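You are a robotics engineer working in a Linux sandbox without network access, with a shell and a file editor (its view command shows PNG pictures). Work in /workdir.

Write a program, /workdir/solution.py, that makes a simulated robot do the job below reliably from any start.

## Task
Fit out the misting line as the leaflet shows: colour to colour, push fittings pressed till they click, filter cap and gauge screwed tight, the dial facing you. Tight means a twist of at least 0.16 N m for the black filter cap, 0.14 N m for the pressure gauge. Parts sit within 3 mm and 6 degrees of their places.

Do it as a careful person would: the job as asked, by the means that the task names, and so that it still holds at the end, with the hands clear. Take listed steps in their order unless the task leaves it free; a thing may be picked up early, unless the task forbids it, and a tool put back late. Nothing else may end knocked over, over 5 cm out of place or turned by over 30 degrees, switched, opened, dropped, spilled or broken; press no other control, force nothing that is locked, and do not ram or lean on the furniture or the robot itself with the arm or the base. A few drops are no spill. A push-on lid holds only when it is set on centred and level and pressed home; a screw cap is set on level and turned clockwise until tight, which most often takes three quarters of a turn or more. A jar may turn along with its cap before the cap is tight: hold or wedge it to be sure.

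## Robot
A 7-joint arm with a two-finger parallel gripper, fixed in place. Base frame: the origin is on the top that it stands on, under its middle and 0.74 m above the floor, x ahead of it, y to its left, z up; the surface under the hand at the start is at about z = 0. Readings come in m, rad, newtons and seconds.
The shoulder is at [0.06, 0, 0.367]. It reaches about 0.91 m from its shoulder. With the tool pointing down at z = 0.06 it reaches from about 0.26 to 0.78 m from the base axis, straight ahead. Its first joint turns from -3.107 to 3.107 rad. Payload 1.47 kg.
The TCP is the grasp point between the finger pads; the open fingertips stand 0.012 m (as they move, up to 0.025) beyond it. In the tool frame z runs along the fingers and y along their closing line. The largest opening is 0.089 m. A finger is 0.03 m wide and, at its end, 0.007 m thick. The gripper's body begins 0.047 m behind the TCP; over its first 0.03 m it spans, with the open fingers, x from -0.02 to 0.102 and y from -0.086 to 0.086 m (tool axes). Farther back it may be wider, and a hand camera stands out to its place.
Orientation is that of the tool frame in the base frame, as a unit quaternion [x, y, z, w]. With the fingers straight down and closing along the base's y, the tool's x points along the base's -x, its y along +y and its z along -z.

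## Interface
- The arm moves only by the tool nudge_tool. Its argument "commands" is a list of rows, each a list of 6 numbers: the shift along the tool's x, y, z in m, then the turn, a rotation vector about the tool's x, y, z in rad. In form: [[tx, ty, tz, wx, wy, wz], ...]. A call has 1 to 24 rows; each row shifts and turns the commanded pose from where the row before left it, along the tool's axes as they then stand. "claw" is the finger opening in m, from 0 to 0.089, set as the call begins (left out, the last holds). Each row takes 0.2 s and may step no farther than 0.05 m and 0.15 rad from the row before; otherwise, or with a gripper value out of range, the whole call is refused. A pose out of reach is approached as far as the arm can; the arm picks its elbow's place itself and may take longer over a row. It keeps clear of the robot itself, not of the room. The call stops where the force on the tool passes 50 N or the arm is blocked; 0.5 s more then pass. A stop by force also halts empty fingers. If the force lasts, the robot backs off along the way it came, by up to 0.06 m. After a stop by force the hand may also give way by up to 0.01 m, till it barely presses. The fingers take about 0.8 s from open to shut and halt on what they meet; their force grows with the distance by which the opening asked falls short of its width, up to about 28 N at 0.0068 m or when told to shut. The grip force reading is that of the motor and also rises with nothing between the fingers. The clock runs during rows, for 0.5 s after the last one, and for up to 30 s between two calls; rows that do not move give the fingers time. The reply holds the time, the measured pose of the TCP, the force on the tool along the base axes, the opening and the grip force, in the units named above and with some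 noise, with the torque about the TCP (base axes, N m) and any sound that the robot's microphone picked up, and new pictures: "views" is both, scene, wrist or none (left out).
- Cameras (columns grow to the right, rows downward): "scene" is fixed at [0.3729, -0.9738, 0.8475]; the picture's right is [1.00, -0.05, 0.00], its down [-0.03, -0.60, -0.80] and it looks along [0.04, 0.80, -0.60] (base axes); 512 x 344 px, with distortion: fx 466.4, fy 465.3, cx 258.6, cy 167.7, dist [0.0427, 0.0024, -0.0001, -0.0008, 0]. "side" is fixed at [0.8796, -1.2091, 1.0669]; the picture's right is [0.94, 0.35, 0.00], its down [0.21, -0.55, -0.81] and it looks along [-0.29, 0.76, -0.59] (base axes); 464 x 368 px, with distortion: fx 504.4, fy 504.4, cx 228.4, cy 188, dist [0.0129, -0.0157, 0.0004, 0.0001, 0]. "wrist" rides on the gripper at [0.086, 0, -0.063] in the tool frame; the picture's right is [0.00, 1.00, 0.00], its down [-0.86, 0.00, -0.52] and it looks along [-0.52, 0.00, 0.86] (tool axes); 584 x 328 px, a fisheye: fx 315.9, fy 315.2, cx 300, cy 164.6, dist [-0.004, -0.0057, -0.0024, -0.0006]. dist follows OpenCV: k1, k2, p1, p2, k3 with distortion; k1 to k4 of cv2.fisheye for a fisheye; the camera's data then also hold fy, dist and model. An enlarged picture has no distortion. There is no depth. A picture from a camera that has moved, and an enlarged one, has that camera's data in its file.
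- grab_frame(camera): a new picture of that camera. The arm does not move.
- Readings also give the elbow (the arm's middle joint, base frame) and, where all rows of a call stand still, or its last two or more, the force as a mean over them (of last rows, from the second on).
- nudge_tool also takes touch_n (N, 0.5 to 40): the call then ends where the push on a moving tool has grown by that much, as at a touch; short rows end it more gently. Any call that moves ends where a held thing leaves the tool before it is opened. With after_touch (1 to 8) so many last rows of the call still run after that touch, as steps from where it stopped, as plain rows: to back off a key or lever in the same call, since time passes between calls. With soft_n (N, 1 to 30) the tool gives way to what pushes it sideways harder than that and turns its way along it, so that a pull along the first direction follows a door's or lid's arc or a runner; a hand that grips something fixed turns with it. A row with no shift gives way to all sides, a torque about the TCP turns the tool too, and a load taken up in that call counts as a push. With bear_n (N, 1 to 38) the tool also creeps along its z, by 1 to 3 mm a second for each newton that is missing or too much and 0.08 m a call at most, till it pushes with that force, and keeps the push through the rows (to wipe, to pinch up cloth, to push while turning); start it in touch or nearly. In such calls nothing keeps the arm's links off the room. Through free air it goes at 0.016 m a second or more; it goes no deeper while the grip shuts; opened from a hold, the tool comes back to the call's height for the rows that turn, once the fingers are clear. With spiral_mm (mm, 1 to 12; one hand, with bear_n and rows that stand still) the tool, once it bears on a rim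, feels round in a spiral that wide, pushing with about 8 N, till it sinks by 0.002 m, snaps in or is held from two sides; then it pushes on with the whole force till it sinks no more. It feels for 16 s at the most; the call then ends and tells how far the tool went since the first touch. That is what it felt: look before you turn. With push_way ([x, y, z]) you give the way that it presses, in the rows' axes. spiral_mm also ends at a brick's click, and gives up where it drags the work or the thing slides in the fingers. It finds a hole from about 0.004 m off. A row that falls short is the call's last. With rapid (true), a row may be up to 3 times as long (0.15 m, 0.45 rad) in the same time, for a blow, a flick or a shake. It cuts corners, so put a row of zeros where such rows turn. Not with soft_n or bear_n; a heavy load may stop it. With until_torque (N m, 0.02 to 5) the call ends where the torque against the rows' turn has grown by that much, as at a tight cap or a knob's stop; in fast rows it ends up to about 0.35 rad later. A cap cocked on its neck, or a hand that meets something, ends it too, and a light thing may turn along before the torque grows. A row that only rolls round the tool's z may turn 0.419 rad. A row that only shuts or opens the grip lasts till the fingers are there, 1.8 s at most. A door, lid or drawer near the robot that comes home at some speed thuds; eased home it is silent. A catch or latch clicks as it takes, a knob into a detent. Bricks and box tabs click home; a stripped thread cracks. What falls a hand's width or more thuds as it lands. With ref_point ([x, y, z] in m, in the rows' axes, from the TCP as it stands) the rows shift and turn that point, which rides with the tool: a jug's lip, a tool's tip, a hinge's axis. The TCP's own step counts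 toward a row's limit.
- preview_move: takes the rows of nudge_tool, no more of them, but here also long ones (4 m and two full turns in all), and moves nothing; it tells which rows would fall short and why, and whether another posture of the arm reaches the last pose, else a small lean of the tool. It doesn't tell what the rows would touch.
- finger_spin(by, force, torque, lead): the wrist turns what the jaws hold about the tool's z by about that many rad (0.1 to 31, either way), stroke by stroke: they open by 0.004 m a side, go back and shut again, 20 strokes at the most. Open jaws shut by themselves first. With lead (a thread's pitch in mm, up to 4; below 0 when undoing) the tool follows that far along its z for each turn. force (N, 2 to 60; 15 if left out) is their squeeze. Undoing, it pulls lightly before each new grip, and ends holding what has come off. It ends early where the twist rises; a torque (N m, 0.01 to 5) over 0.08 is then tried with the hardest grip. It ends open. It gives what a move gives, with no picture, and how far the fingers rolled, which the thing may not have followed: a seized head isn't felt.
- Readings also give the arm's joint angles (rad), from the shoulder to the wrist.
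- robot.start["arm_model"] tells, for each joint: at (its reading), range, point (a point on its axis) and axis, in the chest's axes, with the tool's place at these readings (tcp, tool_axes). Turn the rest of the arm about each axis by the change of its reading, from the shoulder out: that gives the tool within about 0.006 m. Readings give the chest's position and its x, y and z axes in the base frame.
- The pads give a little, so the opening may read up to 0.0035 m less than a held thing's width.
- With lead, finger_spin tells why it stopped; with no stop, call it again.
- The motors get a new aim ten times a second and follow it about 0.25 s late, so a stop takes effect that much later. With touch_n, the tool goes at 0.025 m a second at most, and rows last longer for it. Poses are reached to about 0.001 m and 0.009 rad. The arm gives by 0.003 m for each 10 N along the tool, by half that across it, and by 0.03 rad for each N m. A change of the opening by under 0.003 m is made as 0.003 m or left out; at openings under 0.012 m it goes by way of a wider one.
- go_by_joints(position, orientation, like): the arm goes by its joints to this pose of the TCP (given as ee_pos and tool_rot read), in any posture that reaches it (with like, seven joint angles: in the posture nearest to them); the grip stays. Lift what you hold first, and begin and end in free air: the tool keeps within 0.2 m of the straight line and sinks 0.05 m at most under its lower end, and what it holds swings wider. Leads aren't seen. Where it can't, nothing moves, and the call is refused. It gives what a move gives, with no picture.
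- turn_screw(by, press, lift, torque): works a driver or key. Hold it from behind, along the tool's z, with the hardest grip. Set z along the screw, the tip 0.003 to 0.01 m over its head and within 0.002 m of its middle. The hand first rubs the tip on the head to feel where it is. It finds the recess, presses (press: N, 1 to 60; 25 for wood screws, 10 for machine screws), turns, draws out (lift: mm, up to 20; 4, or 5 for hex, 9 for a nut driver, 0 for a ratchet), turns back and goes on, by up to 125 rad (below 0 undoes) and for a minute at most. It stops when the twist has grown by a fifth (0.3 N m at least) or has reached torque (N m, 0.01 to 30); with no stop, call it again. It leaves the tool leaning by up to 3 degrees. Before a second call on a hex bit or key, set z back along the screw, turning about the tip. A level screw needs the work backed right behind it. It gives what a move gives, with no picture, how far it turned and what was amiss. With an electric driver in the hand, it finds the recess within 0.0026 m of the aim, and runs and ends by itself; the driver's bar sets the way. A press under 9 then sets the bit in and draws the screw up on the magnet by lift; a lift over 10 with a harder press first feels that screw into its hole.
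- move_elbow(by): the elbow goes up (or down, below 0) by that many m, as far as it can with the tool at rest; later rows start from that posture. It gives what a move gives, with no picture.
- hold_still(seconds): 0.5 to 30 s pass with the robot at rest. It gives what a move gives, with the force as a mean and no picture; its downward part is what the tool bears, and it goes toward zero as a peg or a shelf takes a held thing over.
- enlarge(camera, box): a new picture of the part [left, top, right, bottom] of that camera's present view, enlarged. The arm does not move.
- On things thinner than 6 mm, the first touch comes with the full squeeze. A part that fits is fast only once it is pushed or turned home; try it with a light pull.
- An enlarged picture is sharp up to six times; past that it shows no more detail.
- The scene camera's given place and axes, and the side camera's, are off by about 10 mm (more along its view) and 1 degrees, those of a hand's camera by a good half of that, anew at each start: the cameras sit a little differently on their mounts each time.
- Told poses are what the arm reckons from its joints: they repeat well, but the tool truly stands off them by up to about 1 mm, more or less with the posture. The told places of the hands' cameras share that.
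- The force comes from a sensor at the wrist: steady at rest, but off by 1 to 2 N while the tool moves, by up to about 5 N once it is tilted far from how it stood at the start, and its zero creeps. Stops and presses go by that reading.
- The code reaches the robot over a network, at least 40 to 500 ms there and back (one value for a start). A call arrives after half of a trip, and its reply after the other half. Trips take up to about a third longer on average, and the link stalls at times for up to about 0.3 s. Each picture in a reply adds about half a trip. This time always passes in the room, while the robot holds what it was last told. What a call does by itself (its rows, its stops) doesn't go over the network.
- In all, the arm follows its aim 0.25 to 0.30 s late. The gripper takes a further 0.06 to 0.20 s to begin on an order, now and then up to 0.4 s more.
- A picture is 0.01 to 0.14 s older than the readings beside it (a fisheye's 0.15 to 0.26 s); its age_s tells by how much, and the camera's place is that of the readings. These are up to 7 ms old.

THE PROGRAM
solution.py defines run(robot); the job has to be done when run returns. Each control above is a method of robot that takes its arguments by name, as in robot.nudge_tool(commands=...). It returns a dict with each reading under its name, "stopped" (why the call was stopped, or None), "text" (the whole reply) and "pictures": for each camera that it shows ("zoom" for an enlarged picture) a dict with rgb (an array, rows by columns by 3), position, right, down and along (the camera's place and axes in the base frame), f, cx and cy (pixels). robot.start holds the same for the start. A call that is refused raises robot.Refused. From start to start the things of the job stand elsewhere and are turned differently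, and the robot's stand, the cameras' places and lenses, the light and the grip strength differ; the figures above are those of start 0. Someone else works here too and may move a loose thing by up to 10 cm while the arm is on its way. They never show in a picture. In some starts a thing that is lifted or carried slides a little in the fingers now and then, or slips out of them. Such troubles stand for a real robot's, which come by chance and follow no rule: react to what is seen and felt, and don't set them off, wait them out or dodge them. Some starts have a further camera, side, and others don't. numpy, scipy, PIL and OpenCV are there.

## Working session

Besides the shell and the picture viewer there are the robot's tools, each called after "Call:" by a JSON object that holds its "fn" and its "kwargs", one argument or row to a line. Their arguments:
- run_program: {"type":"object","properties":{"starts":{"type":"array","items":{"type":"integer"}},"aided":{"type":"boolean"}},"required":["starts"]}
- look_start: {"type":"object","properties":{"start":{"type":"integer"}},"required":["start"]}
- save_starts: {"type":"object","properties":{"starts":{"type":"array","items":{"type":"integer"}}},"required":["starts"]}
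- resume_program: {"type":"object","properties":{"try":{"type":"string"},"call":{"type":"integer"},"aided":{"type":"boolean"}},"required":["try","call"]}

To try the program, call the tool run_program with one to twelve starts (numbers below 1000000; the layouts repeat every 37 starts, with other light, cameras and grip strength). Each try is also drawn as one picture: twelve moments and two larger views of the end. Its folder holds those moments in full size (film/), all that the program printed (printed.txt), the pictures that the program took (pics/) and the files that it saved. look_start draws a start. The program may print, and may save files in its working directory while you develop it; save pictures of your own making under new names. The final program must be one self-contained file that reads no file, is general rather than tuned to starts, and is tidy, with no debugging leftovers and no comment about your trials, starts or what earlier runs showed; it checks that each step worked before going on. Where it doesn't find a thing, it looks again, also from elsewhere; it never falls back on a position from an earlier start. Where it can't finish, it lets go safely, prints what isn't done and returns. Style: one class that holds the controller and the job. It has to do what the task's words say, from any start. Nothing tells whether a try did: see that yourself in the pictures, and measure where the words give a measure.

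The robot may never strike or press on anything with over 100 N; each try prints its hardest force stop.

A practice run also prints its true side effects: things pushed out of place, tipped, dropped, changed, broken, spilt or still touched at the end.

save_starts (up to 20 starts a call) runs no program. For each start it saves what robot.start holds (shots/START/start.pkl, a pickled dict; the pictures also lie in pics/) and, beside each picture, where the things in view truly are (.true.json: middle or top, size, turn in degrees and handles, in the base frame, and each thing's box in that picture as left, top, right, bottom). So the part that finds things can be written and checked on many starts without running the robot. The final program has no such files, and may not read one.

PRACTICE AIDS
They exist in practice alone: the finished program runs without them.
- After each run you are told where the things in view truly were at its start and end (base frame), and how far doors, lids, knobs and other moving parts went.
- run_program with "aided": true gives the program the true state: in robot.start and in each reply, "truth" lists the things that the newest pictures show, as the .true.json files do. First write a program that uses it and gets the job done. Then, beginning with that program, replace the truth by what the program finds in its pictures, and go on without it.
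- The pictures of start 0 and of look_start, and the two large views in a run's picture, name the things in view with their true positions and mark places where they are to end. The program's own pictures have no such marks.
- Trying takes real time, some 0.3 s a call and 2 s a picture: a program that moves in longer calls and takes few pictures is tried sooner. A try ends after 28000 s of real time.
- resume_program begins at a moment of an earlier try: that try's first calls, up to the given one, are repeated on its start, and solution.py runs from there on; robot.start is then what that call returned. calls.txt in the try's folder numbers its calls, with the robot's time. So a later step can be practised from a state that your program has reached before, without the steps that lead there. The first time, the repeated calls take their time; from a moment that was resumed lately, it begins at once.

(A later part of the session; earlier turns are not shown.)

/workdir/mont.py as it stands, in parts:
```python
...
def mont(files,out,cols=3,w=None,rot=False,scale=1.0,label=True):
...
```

Call:
{"fn": "run_program", "kwargs": {
  "starts": [133,172,210,248,286,324,362,400,440,480,491,539]
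}}

```text
start 133: the program ran to its end; ended at 1787 s after 1295 calls; force stops 0; side effects: none; picture: runs/036_start133/film.png
truly, at the start (base frame, m): filter screen middle [0.246, 0.041, 0.033], turned 167.0 degrees; black filter cap middle [0.244, 0.32, 0.016], turned 0.0 degrees; pressure gauge middle [0.623, -0.167, 0.01], turned -73.0 degrees; red tap knob middle [0.099, 0.42, 0.013], turned 8.0 degrees; white bung middle [0.261, 0.228, 0.013], turned -107.0 degrees; blue riser middle [0.384, 0.247, 0.046], turned -49.0 degrees; yellow riser middle [0.417, 0.21, 0.056], turned -49.0 degrees; green riser middle [0.351, 0.285, 0.066], turned -49.0 degrees; blue check valve middle [0.528, -0.07, 0.013], turned 114.0 degrees; yellow check valve middle [0.594, 0.022, 0.013], turned 159.0 degrees; green check valve middle [0.485, 0.001, 0.013], turned 105.0 degrees; blue mist nozzle middle [0.285, -0.116, 0.009], turned 178.0 degrees; yellow mist nozzle middle [0.537, 0.08, 0.009], turned -78.0 degrees; green mist nozzle middle [0.264, -0.17, 0.009], turned -34.0 degrees; misting leaflet middle [0.609, 0.258, 0.133], turned -48.0 degrees; riser holder middle [0.41, 0.217, 0.011], turned -49.0 degrees
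truly, at the end (base frame, m): filter screen middle [0.189, 0.211, 0.055], turned 165.0 degrees; black filter cap middle [0.19, 0.211, 0.079], turned 0.0 degrees; pressure gauge middle [0.281, 0.119, 0.089], turned -45.0 degrees; red tap knob middle [0.235, 0.165, 0.071], turned 6.0 degrees; white bung middle [0.441, -0.04, 0.067], turned -168.0 degrees; blue riser middle [0.327, 0.073, 0.09], turned -79.0 degrees; yellow riser middle [0.366, 0.034, 0.1], turned -79.0 degrees; green riser middle [0.405, -0.005, 0.11], turned -95.0 degrees; blue check valve middle [0.327, 0.073, 0.135], turned 44.0 degrees; yellow check valve middle [0.366, 0.034, 0.155], turned 6.0 degrees; green check valve middle [0.405, -0.005, 0.175], turned 26.0 degrees; blue mist nozzle middle [0.327, 0.073, 0.16], turned 90.0 degrees; yellow mist nozzle middle [0.366, 0.034, 0.18], turned 130.0 degrees; green mist nozzle middle [0.405, -0.005, 0.2], turned 148.0 degrees; riser holder middle [0.41, 0.217, 0.011], turned -49.0 degrees; misting leaflet middle [0.609, 0.258, 0.133], turned -48.0 degrees
cap: the hand has no room to turn
gauge: it isn't home
yellow valve: it has slipped out of the fingers
yellow nozzle: it is not where it was
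green nozzle: it has slipped out of the fingers
The misting line is fitted out.

start 172: the program ran to its end; ended at 2559 s after 1745 calls; force stops 0; side effects: mist yellow nozzle on the floor; picture: runs/036_start172/film.png
truly, at the start (base frame, m): filter screen middle [0.506, 0.134, 0.033], turned -23.0 degrees; black filter cap middle [0.1, 0.325, 0.016], turned -59.0 degrees; pressure gauge middle [0.252, -0.091, 0.01], turned 91.0 degrees; red tap knob middle [0.229, 0.298, 0.013], turned 143.0 degrees; white bung middle [0.155, 0.211, 0.013], turned -130.0 degrees; blue riser middle [0.399, 0.085, 0.046], turned -32.0 degrees; yellow riser middle [0.442, 0.058, 0.056], turned -32.0 degrees; green riser middle [0.357, 0.111, 0.066], turned -32.0 degrees; blue check valve middle [0.548, 0.078, 0.013], turned 3.0 degrees; yellow check valve middle [0.611, -0.132, 0.013], turned -104.0 degrees; green check valve middle [0.412, -0.233, 0.013], turned -3.0 degrees; blue mist nozzle middle [0.582, -0.045, 0.009], turned -15.0 degrees; yellow mist nozzle middle [0.561, -0.083, 0.009], turned 136.0 degrees; green mist nozzle middle [0.655, -0.22, 0.009], turned 102.0 degrees; riser holder middle [0.433, 0.064, 0.011], turned -32.0 degrees; misting leaflet middle [0.588, 0.235, 0.133], turned -45.0 degrees
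truly, at the end (base frame, m): filter screen middle [0.225, 0.104, 0.055], turned -158.0 degrees; black filter cap middle [0.225, 0.105, 0.079], turned 151.0 degrees; pressure gauge middle [0.317, 0.013, 0.089], turned -44.0 degrees; red tap knob middle [0.271, 0.059, 0.071], turned -56.0 degrees; white bung middle [0.476, -0.146, 0.067], turned -11.0 degrees; blue riser middle [0.363, -0.033, 0.09], turned -59.0 degrees; yellow riser middle [0.402, -0.072, 0.1], turned -48.0 degrees; green riser middle [0.441, -0.111, 0.11], turned -63.0 degrees; blue check valve middle [0.363, -0.033, 0.135], turned 37.0 degrees; yellow check valve middle [0.402, -0.072, 0.155], turned 43.0 degrees; green check valve middle [0.441, -0.111, 0.175], turned -26.0 degrees; blue mist nozzle middle [0.363, -0.033, 0.161], turned 102.0 degrees; yellow mist nozzle middle [0.808, -0.563, -0.731], turned -33.0 degrees; green mist nozzle middle [0.655, -0.22, 0.009], turned 102.0 degrees
knob: the hand is caught
knob: it has slipped out of the fingers
knob: it has shifted in the fingers
knob: it has shifted in the fingers
bung: it is hidden from here and needs a closer look first
bung: it has shifted in the fingers
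green valve: it has slipped out of the fingers
green valve: it has slipped out of the fingers
green valve: it is not where it was
green valve: it is not where it was
yellow nozzle: it is not to be seen
yellow nozzle: it is not to be seen
yellow nozzle: it is not to be seen
yellow nozzle: it is not to be seen
yellow nozzle: it is not to be seen
yellow nozzle: it is not to be seen
yellow nozzle: it is not to be seen
yellow nozzle: it is not to be seen
yellow nozzle: it is not to be seen
yellow nozzle: it is not to be seen
yellow nozzle: it is not to be seen
yellow nozzle: it is not to be seen
Not fitted: yellow nozzle, green nozzle

start 210: the program ran to its end; ended at 1759 s after 1187 calls; force stops 0; side effects: none; picture: runs/036_start210/film.png
truly, at the start (base frame, m): filter screen middle [0.135, 0.421, 0.033], turned 72.0 degrees; black filter cap middle [0.25, 0.303, 0.016], turned -63.0 degrees; pressure gauge middle [0.692, -0.066, 0.01], turned 113.0 degrees; red tap knob middle [0.404, 0.225, 0.013], turned -154.0 degrees; white bung middle [0.13, 0.345, 0.013], turned 100.0 degrees; blue riser middle [0.479, 0.081, 0.046], turned -24.0 degrees; yellow riser middle [0.524, 0.06, 0.056], turned -24.0 degrees; green riser middle [0.433, 0.101, 0.066], turned -24.0 degrees; blue check valve middle [0.408, -0.217, 0.013], turned 4.0 degrees; yellow check valve middle [0.614, -0.05, 0.013], turned -109.0 degrees; green check valve middle [0.275, -0.033, 0.013], turned -170.0 degrees; blue mist nozzle middle [0.468, -0.167, 0.009], turned 68.0 degrees; yellow mist nozzle middle [0.666, -0.27, 0.009], turned -115.0 degrees; green mist nozzle middle [0.559, -0.196, 0.009], turned -114.0 degrees; bung holder middle [0.105, 0.246, 0.01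], turned -45.0 degrees; misting leaflet middle [0.561, 0.298, 0.133], turned -42.0 degrees
truly, at the end (base frame, m): filter screen middle [0.224, 0.175, 0.055], turned 42.0 degrees; black filter cap middle [0.225, 0.175, 0.079], turned -78.0 degrees; pressure gauge middle [0.317, 0.083, 0.089], turned -46.0 degrees; red tap knob middle [0.271, 0.129, 0.071], turned 176.0 degrees; white bung middle [0.476, -0.076, 0.068], turned -6.0 degrees; blue riser middle [0.363, 0.037, 0.09], turned -23.0 degrees; yellow riser middle [0.402, -0.001, 0.1], turned -39.0 degrees; green riser middle [0.441, -0.04, 0.11], turned -39.0 degrees; blue check valve middle [0.363, 0.037, 0.135], turned 60.0 degrees; yellow check valve middle [0.402, -0.001, 0.155], turned 46.0 degrees; green check valve middle [0.441, -0.04, 0.175], turned -109.0 degrees; blue mist nozzle middle [0.363, 0.037, 0.16], turned 92.0 degrees; yellow mist nozzle middle [0.402, -0.001, 0.18], turned -135.0 degrees; green mist nozzle middle [0.441, -0.04, 0.2], turned -90.0 degrees; riser holder middle [0.515, 0.064, 0.011], turned -24.0 degrees; misting leaflet middle [0.561, 0.298, 0.133], turned -42.0 degrees
cap: it is not where it was
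knob: it has shifted in the fingers
The misting line is fitted out.

start 248: the program ran to its end; ended at 631 s after 392 calls; force stops 0; side effects: none; picture: runs/036_start248/film.png
truly, at the start (base frame, m): filter screen middle [0.063, 0.334, 0.033], turned -170.0 degrees; black filter cap middle [0.328, 0.201, 0.016], turned -91.0 degrees; pressure gauge middle [0.75, -0.068, 0.01], turned 54.0 degrees; red tap knob middle [0.321, -0.056, 0.013], turned -111.0 degrees; white bung middle [0.21, 0.253, 0.013], turned -144.0 degrees; blue riser middle [0.43, 0.105, 0.046], turned -43.0 degrees; yellow riser middle [0.467, 0.071, 0.056], turned -43.0 degrees; green riser middle [0.393, 0.139, 0.066], turned -43.0 degrees; blue check valve middle [0.591, -0.265, 0.013], turned -116.0 degrees; yellow check valve middle [0.594, -0.13, 0.013], turned 32.0 degrees; green check valve middle [0.311, -0.14, 0.013], turned 148.0 degrees; blue mist nozzle middle [0.72, -0.128, 0.009], turned 173.0 degrees; yellow mist nozzle middle [0.628, -0.227, 0.009], turned -54.0 degrees; green mist nozzle middle [0.391, -0.071, 0.009], turned 107.0 degrees; riser holder middle [0.46, 0.078, 0.011], turned -43.0 degrees
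truly, at the end (base frame, m): filter screen middle [0.26, 0.141, 0.055], turned 130.0 degrees; black filter cap middle [0.328, 0.201, 0.016], turned -91.0 degrees; pressure gauge middle [0.75, -0.068, 0.01], turned 54.0 degrees; red tap knob middle [0.321, -0.056, 0.013], turned -111.0 degrees; white bung middle [0.21, 0.253, 0.013], turned -144.0 degrees; blue riser middle [0.43, 0.105, 0.046], turned -43.0 degrees; yellow riser middle [0.467, 0.071, 0.056], turned -43.0 degrees; green riser middle [0.393, 0.139, 0.066], turned -43.0 degrees; blue check valve middle [0.591, -0.265, 0.013], turned -116.0 degrees; yellow check valve middle [0.594, -0.13, 0.013], turned 32.0 degrees; green check valve middle [0.311, -0.14, 0.013], turned 148.0 degrees; blue mist nozzle middle [0.72, -0.128, 0.009], turned 173.0 degrees; yellow mist nozzle middle [0.628, -0.227, 0.009], turned -54.0 degrees; green mist nozzle middle [0.388, -0.091, 0.009], turned -154.0 degrees; misting leaflet middle [0.524, 0.288, 0.133], turned -41.0 degrees; riser holder middle [0.46, 0.078, 0.011], turned -43.0 degrees
green nozzle: there is no room for the fingers
green nozzle: it had to be slid out into the open
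cap: it is not where it was
cap: it is not where it was
cap: it is not where it was
cap: it is not where it was
cap: it is not where it was
cap: it is not where it was
cap: it is not where it was
cap: it is not where it was
cap: it is not where it was
cap: it is not where it was
cap: it is not where it was
cap: it is not where it was
Not fitted: cap, gauge, knob, bung, blue riser, yellow riser, green riser, blue valve, yellow valve, green valve, blue nozzle, yellow nozzle, green nozzle

start 286: the program ran to its end; ended at 1641 s after 1164 calls; force stops 1, the hardest at 50 N; side effects: none; picture: runs/036_start286/film.png
truly, at the start (base frame, m): filter screen middle [0.687, 0.084, 0.033], turned 153.0 degrees; black filter cap middle [0.392, 0.169, 0.016], turned 68.0 degrees; pressure gauge middle [0.309, -0.287, 0.01], turned 72.0 degrees; red tap knob middle [0.62, 0.389, 0.013], turned 173.0 degrees; white bung middle [0.697, 0.184, 0.013], turned 131.0 degrees; blue riser middle [0.579, 0.043, 0.046], turned -135.0 degrees; yellow riser middle [0.544, 0.007, 0.056], turned -135.0 degrees; green riser middle [0.615, 0.078, 0.066], turned -135.0 degrees; blue check valve middle [0.3, 0.138, 0.013], turned 117.0 degrees; yellow check valve middle [0.626, -0.011, 0.013], turned -14.0 degrees; green check valve middle [0.234, 0.041, 0.013], turned -135.0 degrees; blue mist nozzle middle [0.457, -0.104, 0.009], turned -159.0 degrees; yellow mist nozzle middle [0.212, -0.277, 0.009], turned 143.0 degrees; green mist nozzle middle [0.16, -0.189, 0.009], turned -121.0 degrees; riser holder middle [0.551, 0.014, 0.011], turned -135.0 degrees
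truly, at the end (base frame, m): filter screen middle [0.599, 0.2, 0.055], turned 168.0 degrees; black filter cap middle [0.6, 0.199, 0.079], turned 53.0 degrees; pressure gauge middle [0.508, 0.107, 0.089], turned -135.0 degrees; red tap knob middle [0.554, 0.153, 0.071], turned -156.0 degrees; white bung middle [0.349, -0.052, 0.067], turned 115.0 degrees; blue riser middle [0.462, 0.061, 0.09], turned -135.0 degrees; yellow riser middle [0.423, 0.023, 0.1], turned -135.0 degrees; green riser middle [0.384, -0.016, 0.11], turned -149.0 degrees; blue check valve middle [0.462, 0.061, 0.135], turned 120.0 degrees; yellow check valve middle [0.423, 0.023, 0.155], turned 137.0 degrees; green check valve middle [0.384, -0.016, 0.175], turned -120.0 degrees; blue mist nozzle middle [0.462, 0.061, 0.16], turned 105.0 degrees; yellow mist nozzle middle [0.423, 0.023, 0.18], turned 120.0 degrees; green mist nozzle middle [0.384, -0.016, 0.2], turned -75.0 degrees; riser holder middle [0.551, 0.014, 0.011], turned -135.0 degrees
The misting line is fitted out.

start 324: the program ran to its end; ended at 290 s after 146 calls; force stops 0; side effects: none; picture: runs/036_start324/film.png
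truly, at the start (base frame, m): filter screen middle [0.219, 0.217, 0.033], turned -113.0 degrees; black filter cap middle [0.292, 0.061, 0.016], turned 148.0 degrees; pressure gauge middle [0.358, -0.358, 0.01], turned -126.0 degrees; red tap knob middle [0.399, 0.169, 0.013], turned 126.0 degrees; white bung middle [0.415, 0.067, 0.013], turned -148.0 degrees; blue riser middle [0.344, -0.104, 0.046], turned -84.0 degrees; yellow riser middle [0.35, -0.154, 0.056], turned -84.0 degrees; green riser middle [0.339, -0.054, 0.066], turned -84.0 degrees; blue check valve middle [0.127, -0.186, 0.013], turned 86.0 degrees; yellow check valve middle [0.452, -0.456, 0.013], turned -106.0 degrees; green check valve middle [0.297, -0.545, 0.013], turned 165.0 degrees; blue mist nozzle middle [0.207, -0.537, 0.009], turned -88.0 degrees; yellow mist nozzle middle [0.087, -0.412, 0.009], turned -3.0 degrees; green mist nozzle middle [0.026, -0.318, 0.009], turned 3.0 degrees; riser holder middle [0.349, -0.144, 0.011], turned -84.0 degrees; misting leaflet middle [0.531, -0.183, 0.133], turned -90.0 degrees
truly, at the end (base frame, m): filter screen middle [0.183, 0.016, 0.055], turned -114.0 degrees; black filter cap middle [0.292, 0.061, 0.016], turned 148.0 degrees; pressure gauge middle [0.358, -0.358, 0.01], turned -126.0 degrees; red tap knob middle [0.399, 0.169, 0.013], turned 126.0 degrees; white bung middle [0.415, 0.067, 0.013], turned -148.0 degrees; blue riser middle [0.344, -0.104, 0.046], turned -84.0 degrees; yellow riser middle [0.35, -0.154, 0.056], turned -84.0 degrees; green riser middle [0.339, -0.054, 0.066], turned -84.0 degrees; blue check valve middle [0.078, -0.195, 0.013], turned -179.0 degrees; yellow check valve middle [0.452, -0.456, 0.013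], turned -106.0 degrees; green check valve middle [0.297, -0.545, 0.013], turned 165.0 degrees; blue mist nozzle middle [0.207, -0.537, 0.009], turned -88.0 degrees; yellow mist nozzle middle [0.087, -0.412, 0.009], turned -3.0 degrees; green mist nozzle middle [0.026, -0.318, 0.009], turned 3.0 degrees; bung holder middle [0.148, 0.15, 0.01], turned -90.0 degrees; riser holder middle [0.349, -0.144, 0.011], turned -84.0 degrees
blue valve: there is no room for the fingers
blue valve: it had to be slid out into the open
screen: the hand can't get over it
screen: the hand can't get over it
screen: the hand can't get over it
screen: the hand can't get over it
screen: the hand can't get over it
screen: the hand can't get over it
screen: the hand can't get over it
screen: the hand can't get over it
screen: the hand can't get over it
screen: the hand can't get over it
screen: the hand can't get over it
screen: the hand can't get over it
Not fitted: screen, cap, gauge, knob, bung, blue riser, yellow riser, green riser, blue valve, yellow valve, green valve, blue nozzle, yellow nozzle, green nozzle

start 362: the program ran to its end; ended at 1644 s after 1152 calls; force stops 0; side effects: none; picture: runs/036_start362/film.png
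truly, at the start (base frame, m): filter screen middle [0.085, 0.311, 0.033], turned -62.0 degrees; black filter cap middle [0.265, 0.283, 0.016], turned -87.0 degrees; pressure gauge middle [0.38, -0.095, 0.01], turned 31.0 degrees; red tap knob middle [0.137, 0.346, 0.013], turned 135.0 degrees; white bung middle [0.206, 0.336, 0.013], turned 46.0 degrees; blue riser middle [0.427, 0.17, 0.046], turned -37.0 degrees; yellow riser middle [0.467, 0.139, 0.056], turned -37.0 degrees; green riser middle [0.387, 0.2, 0.066], turned -37.0 degrees; blue check valve middle [0.643, -0.06, 0.013], turned -151.0 degrees; yellow check valve middle [0.326, -0.2, 0.013], turned 178.0 degrees; green check valve middle [0.636, 0.069, 0.013], turned -49.0 degrees; blue mist nozzle middle [0.546, -0.088, 0.009], turned -59.0 degrees; yellow mist nozzle middle [0.226, -0.147, 0.009], turned 119.0 degrees; green mist nozzle middle [0.586, -0.016, 0.009], turned -128.0 degrees; riser holder middle [0.459, 0.145, 0.011], turned -37.0 degrees; misting leaflet middle [0.588, 0.305, 0.133], turned -45.0 degrees
truly, at the end (base frame, m): filter screen middle [0.225, 0.176, 0.055], turned -93.0 degrees; black filter cap middle [0.225, 0.175, 0.079], turned -86.0 degrees; pressure gauge middle [0.317, 0.083, 0.089], turned -45.0 degrees; red tap knob middle [0.271, 0.129, 0.071], turned 58.0 degrees; white bung middle [0.476, -0.076, 0.067], turned -44.0 degrees; blue riser middle [0.363, 0.037, 0.09], turned -69.0 degrees; yellow riser middle [0.402, -0.001, 0.1], turned -51.0 degrees; green riser middle [0.441, -0.04, 0.11], turned -68.0 degrees; blue check valve middle [0.363, 0.037, 0.135], turned 47.0 degrees; yellow check valve middle [0.402, -0.001, 0.155], turned 45.0 degrees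; green check valve middle [0.441, -0.04, 0.175], turned -72.0 degrees; blue mist nozzle middle [0.363, 0.037, 0.16], turned 90.0 degrees; yellow mist nozzle middle [0.402, -0.001, 0.18], turned -134.0 degrees; green mist nozzle middle [0.441, -0.04, 0.2], turned -90.0 degrees; riser holder middle [0.459, 0.145, 0.011], turned -37.0 degrees
gauge: it is not where it was
The misting line is fitted out.

start 400: the program ran to its end; ended at 1768 s after 1255 calls; force stops 0; side effects: none; picture: runs/036_start400/film.png
truly, at the start (base frame, m): filter screen middle [0.338, 0.148, 0.033], turned -145.0 degrees; black filter cap middle [0.335, 0.242, 0.016], turned -55.0 degrees; pressure gauge middle [0.647, -0.184, 0.01], turned 133.0 degrees; red tap knob middle [0.154, 0.388, 0.013], turned -169.0 degrees; white bung middle [0.182, 0.26, 0.013], turned -17.0 degrees; blue riser middle [0.481, 0.091, 0.046], turned -47.0 degrees; yellow riser middle [0.515, 0.055, 0.056], turned -47.0 degrees; green riser middle [0.447, 0.127, 0.066], turned -47.0 degrees; blue check valve middle [0.403, -0.127, 0.013], turned -119.0 degrees; yellow check valve middle [0.671, 0.049, 0.013], turned 32.0 degrees; green check valve middle [0.332, -0.141, 0.013], turned -120.0 degrees; blue mist nozzle middle [0.47, 0.011, 0.009], turned 116.0 degrees; yellow mist nozzle middle [0.604, -0.181, 0.009], turned -144.0 degrees; green mist nozzle middle [0.419, 0.072, 0.009], turned -42.0 degrees; riser holder middle [0.509, 0.062, 0.011], turned -47.0 degrees
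truly, at the end (base frame, m): filter screen middle [0.26, 0.14, 0.055], turned -145.0 degrees; black filter cap middle [0.26, 0.14, 0.079], turned -121.0 degrees; pressure gauge middle [0.352, 0.048, 0.089], turned -45.0 degrees; red tap knob middle [0.306, 0.094, 0.071], turned -154.0 degrees; white bung middle [0.511, -0.111, 0.068], turned -122.0 degrees; blue riser middle [0.398, 0.002, 0.09], turned -62.0 degrees; yellow riser middle [0.437, -0.037, 0.1], turned -62.0 degrees; green riser middle [0.476, -0.076, 0.11], turned -76.0 degrees; blue check valve middle [0.398, 0.002, 0.135], turned -123.0 degrees; yellow check valve middle [0.437, -0.037, 0.155], turned -140.0 degrees; green check valve middle [0.476, -0.076, 0.175], turned -105.0 degrees; blue mist nozzle middle [0.398, 0.002, 0.16], turned -147.0 degrees; yellow mist nozzle middle [0.437, -0.037, 0.18], turned -135.0 degrees; green mist nozzle middle [0.476, -0.076, 0.2], turned -78.0 degrees; riser holder middle [0.508, 0.062, 0.011], turned -47.0 degrees
cap: it is not where it was
blue nozzle: there is no room for the fingers
The misting line is fitted out.

start 440: the program ran to its end; ended at 1792 s after 1247 calls; force stops 0; side effects: none; picture: runs/036_start440/film.png
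truly, at the start (base frame, m): filter screen middle [0.458, 0.138, 0.033], turned -16.0 degrees; black filter cap middle [0.328, 0.175, 0.016], turned -53.0 degrees; pressure gauge middle [0.693, -0.131, 0.01], turned 105.0 degrees; red tap knob middle [0.279, -0.147, 0.013], turned -170.0 degrees; white bung middle [0.16, 0.251, 0.013], turned 87.0 degrees; blue riser middle [0.425, 0.049, 0.046], turned -36.0 degrees; yellow riser middle [0.466, 0.02, 0.056], turned -36.0 degrees; green riser middle [0.385, 0.079, 0.066], turned -36.0 degrees; blue check valve middle [0.616, -0.008, 0.013], turned -79.0 degrees; yellow check valve middle [0.513, -0.331, 0.013], turned -56.0 degrees; green check valve middle [0.271, -0.293, 0.013], turned -158.0 degrees; blue mist nozzle middle [0.565, 0.034, 0.009], turned 96.0 degrees; yellow mist nozzle middle [0.445, -0.198, 0.009], turned 172.0 degrees; green mist nozzle middle [0.358, -0.22, 0.009], turned -50.0 degrees
truly, at the end (base frame, m): filter screen middle [0.26, 0.069, 0.055], turned 134.0 degrees; black filter cap middle [0.26, 0.069, 0.079], turned -8.0 degrees; pressure gauge middle [0.352, -0.023, 0.089], turned -44.0 degrees; red tap knob middle [0.306, 0.023, 0.071], turned -170.0 degrees; white bung middle [0.511, -0.182, 0.068], turned -3.0 degrees; blue riser middle [0.398, -0.069, 0.09], turned -66.0 degrees; yellow riser middle [0.437, -0.107, 0.1], turned -49.0 degrees; green riser middle [0.476, -0.146, 0.11], turned -66.0 degrees; blue check valve middle [0.398, -0.069, 0.135], turned -135.0 degrees; yellow check valve middle [0.437, -0.107, 0.155], turned 45.0 degrees; green check valve middle [0.476, -0.146, 0.175], turned -103.0 degrees; blue mist nozzle middle [0.398, -0.069, 0.16], turned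 90.0 degrees; yellow mist nozzle middle [0.437, -0.107, 0.18], turned -11.0 degrees; green mist nozzle middle [0.476, -0.146, 0.2], turned -105.0 degrees; riser holder middle [0.458, 0.026, 0.011], turned -36.0 degrees; misting leaflet middle [0.641, 0.174, 0.133], turned -46.0 degrees
yellow nozzle: there is no room for the fingers
yellow nozzle: it had to be slid out into the open
gauge: it is not where it was
The misting line is fitted out.

start 480: the program ran to its end; ended at 1911 s after 1268 calls; force stops 1, the hardest at 50 N; side effects: none; picture: runs/036_start480/film.png
truly, at the start (base frame, m): filter screen middle [0.143, 0.275, 0.033], turned 1.0 degrees; black filter cap middle [0.386, 0.167, 0.016], turned 28.0 degrees; pressure gauge middle [0.468, 0.035, 0.01], turned 41.0 degrees; red tap knob middle [0.316, 0.219, 0.013], turned -59.0 degrees; white bung middle [0.292, 0.356, 0.013], turned -99.0 degrees; blue riser middle [0.517, 0.088, 0.046], turned -50.0 degrees; yellow riser middle [0.55, 0.05, 0.056], turned -50.0 degrees; green riser middle [0.485, 0.126, 0.066], turned -50.0 degrees; blue check valve middle [0.709, -0.077, 0.013], turned 171.0 degrees; yellow check valve middle [0.784, -0.187, 0.013], turned 11.0 degrees; green check valve middle [0.71, -0.217, 0.013], turned -29.0 degrees; blue mist nozzle middle [0.727, -0.149, 0.009], turned 149.0 degrees; yellow mist nozzle middle [0.435, -0.297, 0.009], turned -112.0 degrees; green mist nozzle middle [0.641, -0.293, 0.009], turned -96.0 degrees; riser holder middle [0.543, 0.057, 0.011], turned -50.0 degrees
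truly, at the end (base frame, m): filter screen middle [0.296, 0.104, 0.055], turned -45.0 degrees; black filter cap middle [0.296, 0.105, 0.079], turned 28.0 degrees; pressure gauge middle [0.387, 0.013, 0.089], turned -46.0 degrees; red tap knob middle [0.342, 0.059, 0.071], turned -73.0 degrees; white bung middle [0.547, -0.146, 0.068], turned -174.0 degrees; blue riser middle [0.433, -0.033, 0.09], turned -63.0 degrees; yellow riser middle [0.472, -0.072, 0.1], turned -65.0 degrees; green riser middle [0.511, -0.111, 0.11], turned -80.0 degrees; blue check valve middle [0.433, -0.033, 0.135], turned -102.0 degrees; yellow check valve middle [0.472, -0.072, 0.155], turned 44.0 degrees; green check valve middle [0.511, -0.111, 0.175], turned -90.0 degrees; blue mist nozzle middle [0.433, -0.033, 0.16], turned 88.0 degrees; yellow mist nozzle middle [0.472, -0.072, 0.18], turned -135.0 degrees; green mist nozzle middle [0.511, -0.111, 0.2], turned -89.0 degrees; riser holder middle [0.543, 0.057, 0.011], turned -49.0 degrees
blue valve: it is not where it was
The misting line is fitted out.

start 491: the program ran to its end; ended at 2676 s after 1739 calls; force stops 0; side effects: none; picture: runs/036_start491/film.png
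truly, at the start (base frame, m): filter screen middle [0.069, 0.414, 0.033], turned -156.0 degrees; black filter cap middle [0.28, 0.304, 0.016], turned -139.0 degrees; pressure gauge middle [0.432, 0.243, 0.01], turned 57.0 degrees; red tap knob middle [0.252, 0.411, 0.013], turned 172.0 degrees; white bung middle [0.142, 0.438, 0.013], turned 167.0 degrees; blue riser middle [0.364, 0.184, 0.046], turned -39.0 degrees; yellow riser middle [0.403, 0.153, 0.056], turned -39.0 degrees; green riser middle [0.325, 0.215, 0.066], turned -39.0 degrees; blue check valve middle [0.297, -0.191, 0.013], turned 119.0 degrees; yellow check valve middle [0.6, -0.153, 0.013], turned 131.0 degrees; green check valve middle [0.56, -0.194, 0.013], turned -5.0 degrees; blue mist nozzle middle [0.194, 0.076, 0.009], turned 48.0 degrees; yellow mist nozzle middle [0.573, 0.012, 0.009], turned -22.0 degrees; green mist nozzle middle [0.554, -0.047, 0.009], turned 14.0 degrees; riser holder middle [0.395, 0.159, 0.011], turned -39.0 degrees; misting leaflet middle [0.541, 0.357, 0.133], turned -45.0 degrees
truly, at the end (base frame, m): filter screen middle [0.189, 0.21, 0.055], turned -156.0 degrees; black filter cap middle [0.19, 0.211, 0.079], turned 137.0 degrees; pressure gauge middle [0.281, 0.119, 0.089], turned -44.0 degrees; red tap knob middle [0.235, 0.165, 0.071], turned -174.0 degrees; white bung middle [0.44, -0.04, 0.068], turned 93.0 degrees; blue riser middle [0.327, 0.073, 0.09], turned -53.0 degrees; yellow riser middle [0.366, 0.034, 0.1], turned -56.0 degrees; green riser middle [0.405, -0.005, 0.11], turned -85.0 degrees; blue check valve middle [0.327, 0.073, 0.135], turned 60.0 degrees; yellow check valve middle [0.366, 0.034, 0.155], turned 44.0 degrees; green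 check valve middle [0.405, -0.005, 0.175], turned -1.0 degrees; blue mist nozzle middle [0.327, 0.073, 0.16], turned 77.0 degrees; yellow mist nozzle middle [0.366, 0.034, 0.181], turned -120.0 degrees; green mist nozzle middle [0.405, -0.005, 0.2], turned -45.0 degrees; riser holder middle [0.395, 0.159, 0.011], turned -39.0 degrees
gauge: its dial doesn't face the front
gauge: its dial doesn't face the front
gauge: its dial doesn't face the front
The misting line is fitted out.

start 539: the program ran to its end; ended at 1914 s after 1336 calls; force stops 0; side effects: none; picture: runs/036_start539/film.png
truly, at the start (base frame, m): filter screen middle [0.229, 0.254, 0.033], turned 86.0 degrees; black filter cap middle [0.311, 0.363, 0.016], turned -1.0 degrees; pressure gauge middle [0.426, -0.166, 0.021], turned 116.0 degrees; red tap knob middle [0.128, 0.271, 0.013], turned 104.0 degrees; white bung middle [0.163, 0.35, 0.013], turned 135.0 degrees; blue riser middle [0.417, 0.096, 0.046], turned -57.0 degrees; yellow riser middle [0.444, 0.054, 0.056], turned -57.0 degrees; green riser middle [0.39, 0.139, 0.066], turned -57.0 degrees; blue check valve middle [0.687, -0.142, 0.013], turned 96.0 degrees; yellow check valve middle [0.279, -0.087, 0.013], turned -26.0 degrees; green check valve middle [0.212, -0.167, 0.013], turned 151.0 degrees; blue mist nozzle middle [0.28, -0.271, 0.009], turned 100.0 degrees; yellow mist nozzle middle [0.673, -0.245, 0.009], turned 58.0 degrees; green mist nozzle middle [0.515, -0.099, 0.009], turned 117.0 degrees; riser holder middle [0.438, 0.063, 0.011], turned -57.0 degrees
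truly, at the end (base frame, m): filter screen middle [0.19, 0.14, 0.055], turned -49.0 degrees; black filter cap middle [0.19, 0.14, 0.079], turned -17.0 degrees; pressure gauge middle [0.281, 0.048, 0.089], turned -45.0 degrees; red tap knob middle [0.235, 0.094, 0.071], turned 29.0 degrees; white bung middle [0.44, -0.111, 0.067], turned 45.0 degrees; blue riser middle [0.327, 0.002, 0.09], turned -72.0 degrees; yellow riser middle [0.366, -0.037, 0.1], turned -73.0 degrees; green riser middle [0.405, -0.076, 0.11], turned -88.0 degrees; blue check valve middle [0.327, 0.002, 0.135], turned 83.0 degrees; yellow check valve middle [0.366, -0.037, 0.155], turned -140.0 degrees; green check valve middle [0.405, -0.076, 0.175], turned -135.0 degrees; blue mist nozzle middle [0.327, 0.002, 0.16], turned -120.0 degrees; yellow mist nozzle middle [0.366, -0.037, 0.181], turned -90.0 degrees; green mist nozzle middle [0.405, -0.076, 0.2], turned -42.0 degrees; riser holder middle [0.438, 0.063, 0.011], turned -57.0 degrees; misting leaflet middle [0.584, 0.213, 0.133], turned -43.0 degrees
cap: it is not where it was
cap: the hand has no room to turn
blue valve: it has slipped out of the fingers
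The misting line is fitted out.
```

View /workdir/runs/036_start172/film.png

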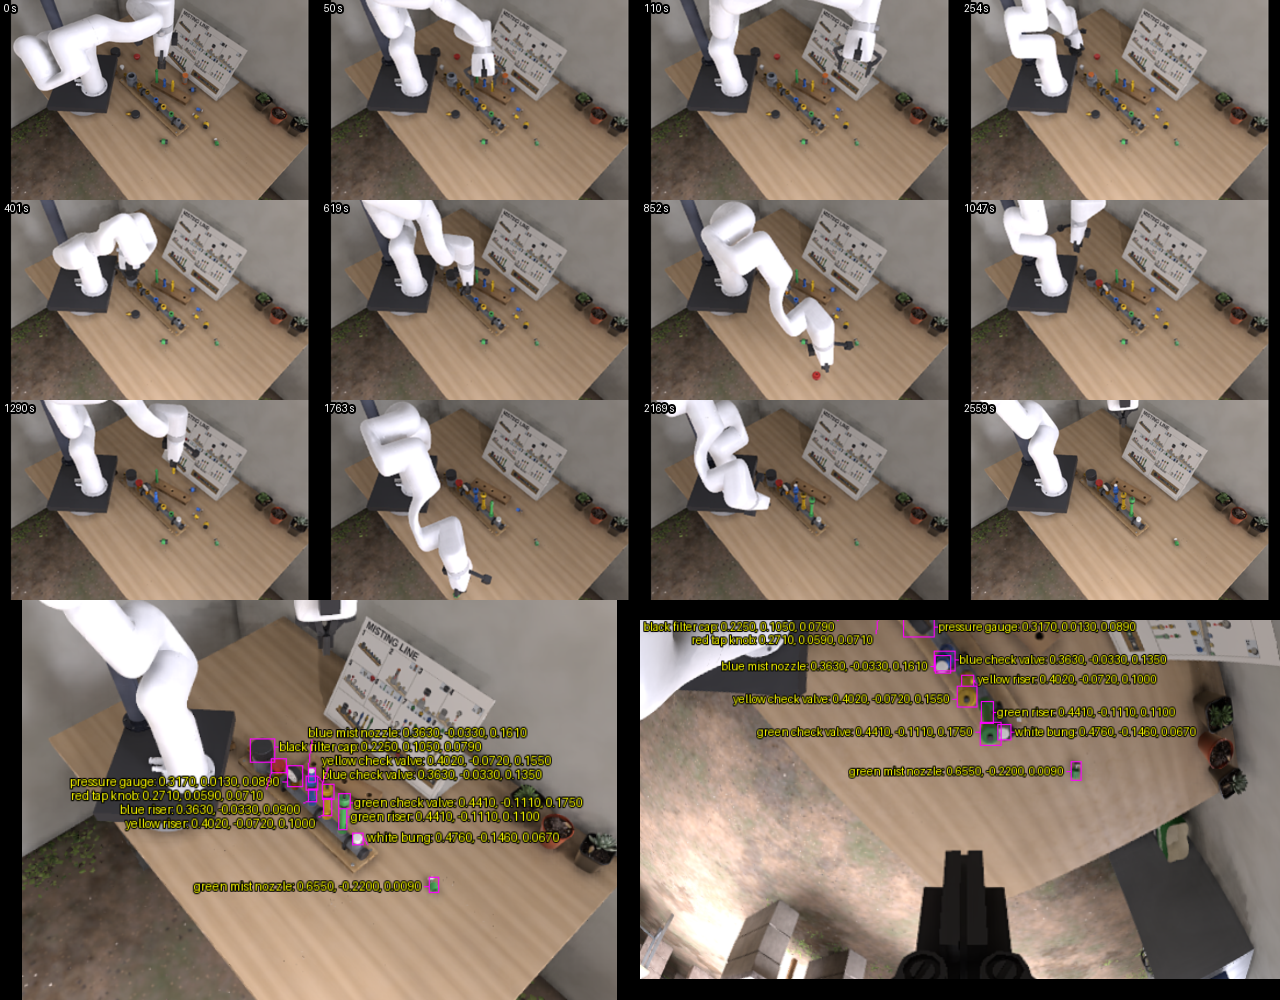

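View /workdir/runs/036_start324/film.png

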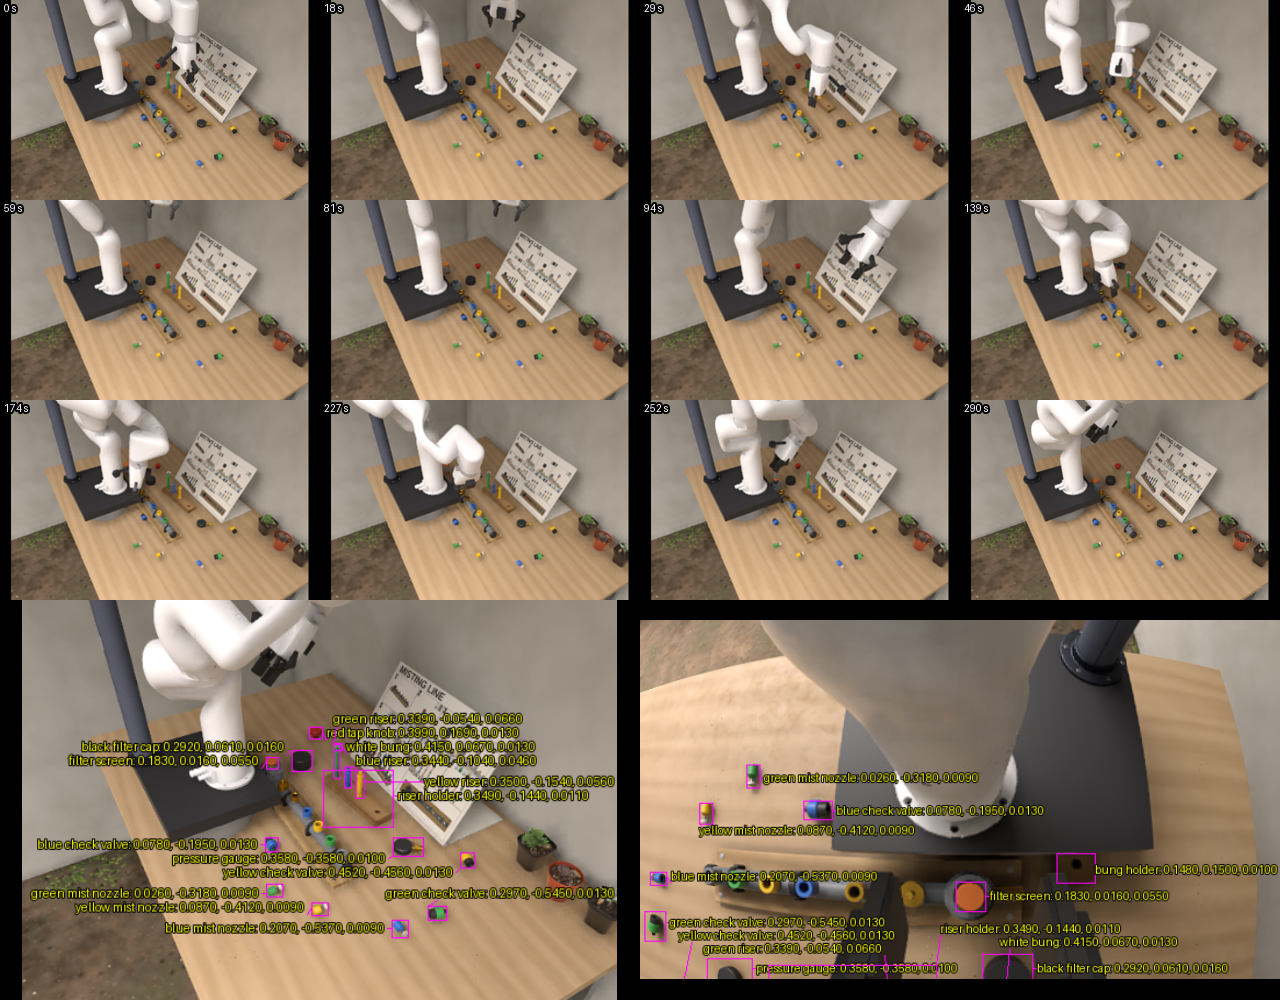

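```bash
cd /workdir; ls runs/036_start172 runs/036_start172/film; ls runs/036_start172/pics | wc -l; ls runs/036_start172/pics | head -20; cat runs/036_start172/printed.txt | head -30; cat mont.py
```

```text
runs/036_start172:
calls.txt
film
film.png
pics
printed.txt
solution.py

runs/036_start172/film:
00_0s.png
01_50s.png
02_110s.png
03_254s.png
04_401s.png
05_619s.png
06_852s.png
07_1047s.png
08_1290s.png
09_1763s.png
10_2169s.png
11_2559s.png
656
000_scene.json
000_scene.png
000_side.json
000_side.png
000_wrist.json
000_wrist.png
004_wrist.json
004_wrist.png
008_wrist.json
008_wrist.png
015_wrist.json
015_wrist.png
020_zoom.json
020_zoom.png
025_zoom.json
025_zoom.png
030_zoom.json
030_zoom.png
033_zoom.json
033_zoom.png
knob: the hand is caught
knob: it has slipped out of the fingers
knob: it has shifted in the fingers
knob: it has shifted in the fingers
bung: it is hidden from here and needs a closer look first
bung: it has shifted in the fingers
green valve: it has slipped out of the fingers
green valve: it has slipped out of the fingers
green valve: it is not where it was
green valve: it is not where it was
yellow nozzle: it is not to be seen
yellow nozzle: it is not to be seen
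yellow nozzle: it is not to be seen
yellow nozzle: it is not to be seen
yellow nozzle: it is not to be seen
yellow nozzle: it is not to be seen
yellow nozzle: it is not to be seen
yellow nozzle: it is not to be seen
yellow nozzle: it is not to be seen
yellow nozzle: it is not to be seen
yellow nozzle: it is not to be seen
yellow nozzle: it is not to be seen
Not fitted: yellow nozzle, green nozzle
import sys,cv2,numpy as np
def mont(files,out,cols=3,w=None,rot=False,scale=1.0,label=True):
    ims=[]
    for f in files:
        im=cv2.imread(f) if isinstance(f,str) else f.copy()
        if rot: im=np.ascontiguousarray(im[::-1,::-1])
        if scale!=1: im=cv2.resize(im,None,fx=scale,fy=scale,interpolation=cv2.INTER_CUBIC if scale>1 else cv2.INTER_AREA)
        if label and isinstance(f,str): cv2.putText(im,f.split('/')[-1][:-4],(3,14),cv2.FONT_HERSHEY_SIMPLEX,0.5,(255,0,255),1)
        ims.append(im)
    H=max(i.shape[0] for i in ims);W=max(i.shape[1] for i in ims)
    rows=(len(ims)+cols-1)//cols
    o=np.zeros((rows*H,cols*W,3),np.uint8)
    for k,i in enumerate(ims):
        r,c=divmod(k,cols); o[r*H:r*H+i.shape[0],c*W:c*W+i.shape[1]]=i
    cv2.imwrite(out,o)
if __name__=='__main__':
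    import argparse
    a=argparse.ArgumentParser();a.add_argument('files',nargs='+');a.add_argument('-o',default='/workdir/v/m.png');a.add_argument('-c',type=int,default=3);a.add_argument('-r',action='store_true');a.add_argument('-s',type=float,default=1)
    a=a.parse_args(); mont(a.files,a.o,a.c,rot=a.r,scale=a.s)
```

```bash
cd /workdir && awk '$2>1280 && $2<1850 && $4=="grab_frame"' runs/036_start172/calls.txt; python3 - <<'P'
from mont import mont
import glob
L=[l.split() for l in open('runs/036_start172/calls.txt')]
f=['runs/036_start172/pics/%03d_wrist.png'%int(l[0]) for l in L if l[3]=='grab_frame' and 1400<float(l[1])<1790]
import os
print([(x,os.path.exists(x)) for x in f][:2])
mont(f,'v/m.png',3,scale=0.9)
P
```

```text
839 1357.4 s grab_frame
904 1448.7 s grab_frame
979 1550.0 s grab_frame
1048 1642.8 s grab_frame
1066 1669.7 s grab_frame
1081 1697.8 s grab_frame
1098 1721.8 s grab_frame
1114 1744.5 s grab_frame
1119 1751.0 s grab_frame
1134 1771.7 s grab_frame
1139 1778.8 s grab_frame
1154 1801.2 s grab_frame
[('runs/036_start172/pics/904_wrist.png', False), ('runs/036_start172/pics/979_wrist.png', False)][ WARN:0@0.009] global loadsave.cpp:275 findDecoder imread_('runs/036_start172/pics/904_wrist.png'): can't open/read file: check file path/integrity
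Traceback (most recent call last):
  File "<stdin>", line 7, in <module>
  File "/workdir/mont.py", line 7, in mont
    if scale!=1: im=cv2.resize(im,None,fx=scale,fy=scale,interpolation=cv2.INTER_CUBIC if scale>1 else cv2.INTER_AREA)
                    ~~~~~~~~~~^^^^^^^^^^^^^^^^^^^^^^^^^^^^^^^^^^^^^^^^^^^^^^^^^^^^^^^^^^^^^^^^^^^^^^^^^^^^^^^^^^^^^^^^
cv2.error: OpenCV(4.12.0) /io/opencv/modules/imgproc/src/resize.cpp:4208: error: (-215:Assertion failed) !ssize.empty() in function 'resize'
```

View /workdir/v/m.png

```text
The path /workdir/v/m.png does not exist. Please provide a valid path.
```

```bash
cd /workdir && mkdir -p v; ls runs/036_start172/pics | grep wrist.png | sort -n | tr '\n' ' '; grep grab_frame runs/036_start172/calls.txt | awk '{printf $1" "}'; cat runs/036_start172/pics/004_wrist.json
```

```text
000_wrist.png 004_wrist.png 008_wrist.png 015_wrist.png 056_wrist.png 078_wrist.png 090_wrist.png 164_wrist.png 309_wrist.png 472_wrist.png 486_wrist.png 504_wrist.png 543_wrist.png 584_wrist.png 666_wrist.png 684_wrist.png 782_wrist.png 840_wrist.png 899_wrist.png 966_wrist.png 1042_wrist.png 1112_wrist.png 1131_wrist.png 1147_wrist.png 1164_wrist.png 1180_wrist.png 1185_wrist.png 1201_wrist.png 1206_wrist.png 1221_wrist.png 1289_wrist.png 1360_wrist.png 1364_wrist.png 1367_wrist.png 1370_wrist.png 1373_wrist.png 1377_wrist.png 1381_wrist.png 1384_wrist.png 1387_wrist.png 1391_wrist.png 1397_wrist.png 1401_wrist.png 1404_wrist.png 1407_wrist.png 1410_wrist.png 1414_wrist.png 1419_wrist.png 1422_wrist.png 1425_wrist.png 1429_wrist.png 1435_wrist.png 1439_wrist.png 1443_wrist.png 1446_wrist.png 1449_wrist.png 1453_wrist.png 1457_wrist.png 1460_wrist.png 1463_wrist.png 1467_wrist.png 1473_wrist.png 1477_wrist.png 1480_wrist.png 1484_wrist.png 1487_wrist.png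 1491_wrist.png 1495_wrist.png 1498_wrist.png 1501_wrist.png 1506_wrist.png 1512_wrist.png 1517_wrist.png 1520_wrist.png 1523_wrist.png 1526_wrist.png 1530_wrist.png 1534_wrist.png 1537_wrist.png 1541_wrist.png 1545_wrist.png 1551_wrist.png 1555_wrist.png 1558_wrist.png 1561_wrist.png 1564_wrist.png 1568_wrist.png 1573_wrist.png 1576_wrist.png 1579_wrist.png 1583_wrist.png 1589_wrist.png 1593_wrist.png 1596_wrist.png 1600_wrist.png 1603_wrist.png 1607_wrist.png 1611_wrist.png 1614_wrist.png 1617_wrist.png 1621_wrist.png 1627_wrist.png 1632_wrist.png 1635_wrist.png 1638_wrist.png 1641_wrist.png 1645_wrist.png 1649_wrist.png 1652_wrist.png 1655_wrist.png 1659_wrist.png 1665_wrist.png 1669_wrist.png 1672_wrist.png 1675_wrist.png 1678_wrist.png 1682_wrist.png 1686_wrist.png 1689_wrist.png 1693_wrist.png 1697_wrist.png 1704_wrist.png 1708_wrist.png 1711_wrist.png 1714_wrist.png 1717_wrist.png 1721_wrist.png 1725_wrist.png 1728_wrist.png 1731_wrist.png 1735_wrist.png 1741_wrist.png 1745_wrist.png 1748_wrist.png 1751_wrist.png 1754_wrist.png 1758_wrist.png 1762_wrist.png 1765_wrist.png 1768_wrist.png 1772_wrist.png 1778_wrist.png 1782_wrist.png 1785_wrist.png 1789_wrist.png 1792_wrist.png 1796_wrist.png 1800_wrist.png 1804_wrist.png 1807_wrist.png 1811_wrist.png 4 7 13 47 63 72 136 269 424 437 455 492 532 612 629 724 781 839 904 979 1048 1066 1081 1098 1114 1119 1134 1139 1154 1221 1291 1295 1298 1301 1304 1308 1312 1315 1318 1322 1328 1332 1335 1338 1341 1345 1349 1352 1355 1359 1365 1369 1373 1376 1379 1383 1387 1390 1393 1397 1403 1407 1410 1414 1417 1421 1425 1428 1431 1435 1441 1446 1449 1452 1455 1459 1463 1466 1470 1474 1480 1484 1487 1490 1493 1497 1502 1505 1508 1512 1518 1522 1525 1528 1531 1535 1539 1542 1545 1549 1555 1560 1563 1566 1569 1573 1577 1580 1583 1587 1593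 1597 1600 1603 1606 1610 1614 1617 1621 1625 1631 1635 1638 1641 1644 1648 1652 1655 1658 1662 1668 1672 1675 1678 1681 1685 1689 1692 1695 1699 1705 1709 1712 1716 1719 1723 1727 1730 1733 1737 {"position": [0.3811, -0.2703, 0.5501], "right": [0.6461, 0.7633, -0.0015], "down": [0.7633, -0.6461, 0.0026], "along": [0.001, -0.0028, -1.0], "f": 315.9, "cx": 300.0, "cy": 164.6, "fy": 315.2, "dist": [-0.004, -0.0057, -0.0024, -0.0006], "model": "fisheye", "age_s": 0.175}
```

```bash
cd /workdir && python3 mont.py $(for n in 966 1042 1112 1131 1147 1164 1180 1185 1221; do echo runs/036_start172/pics/${n}_wrist.png; done) -c 3 -s 0.9
```

```text
(no output)
```

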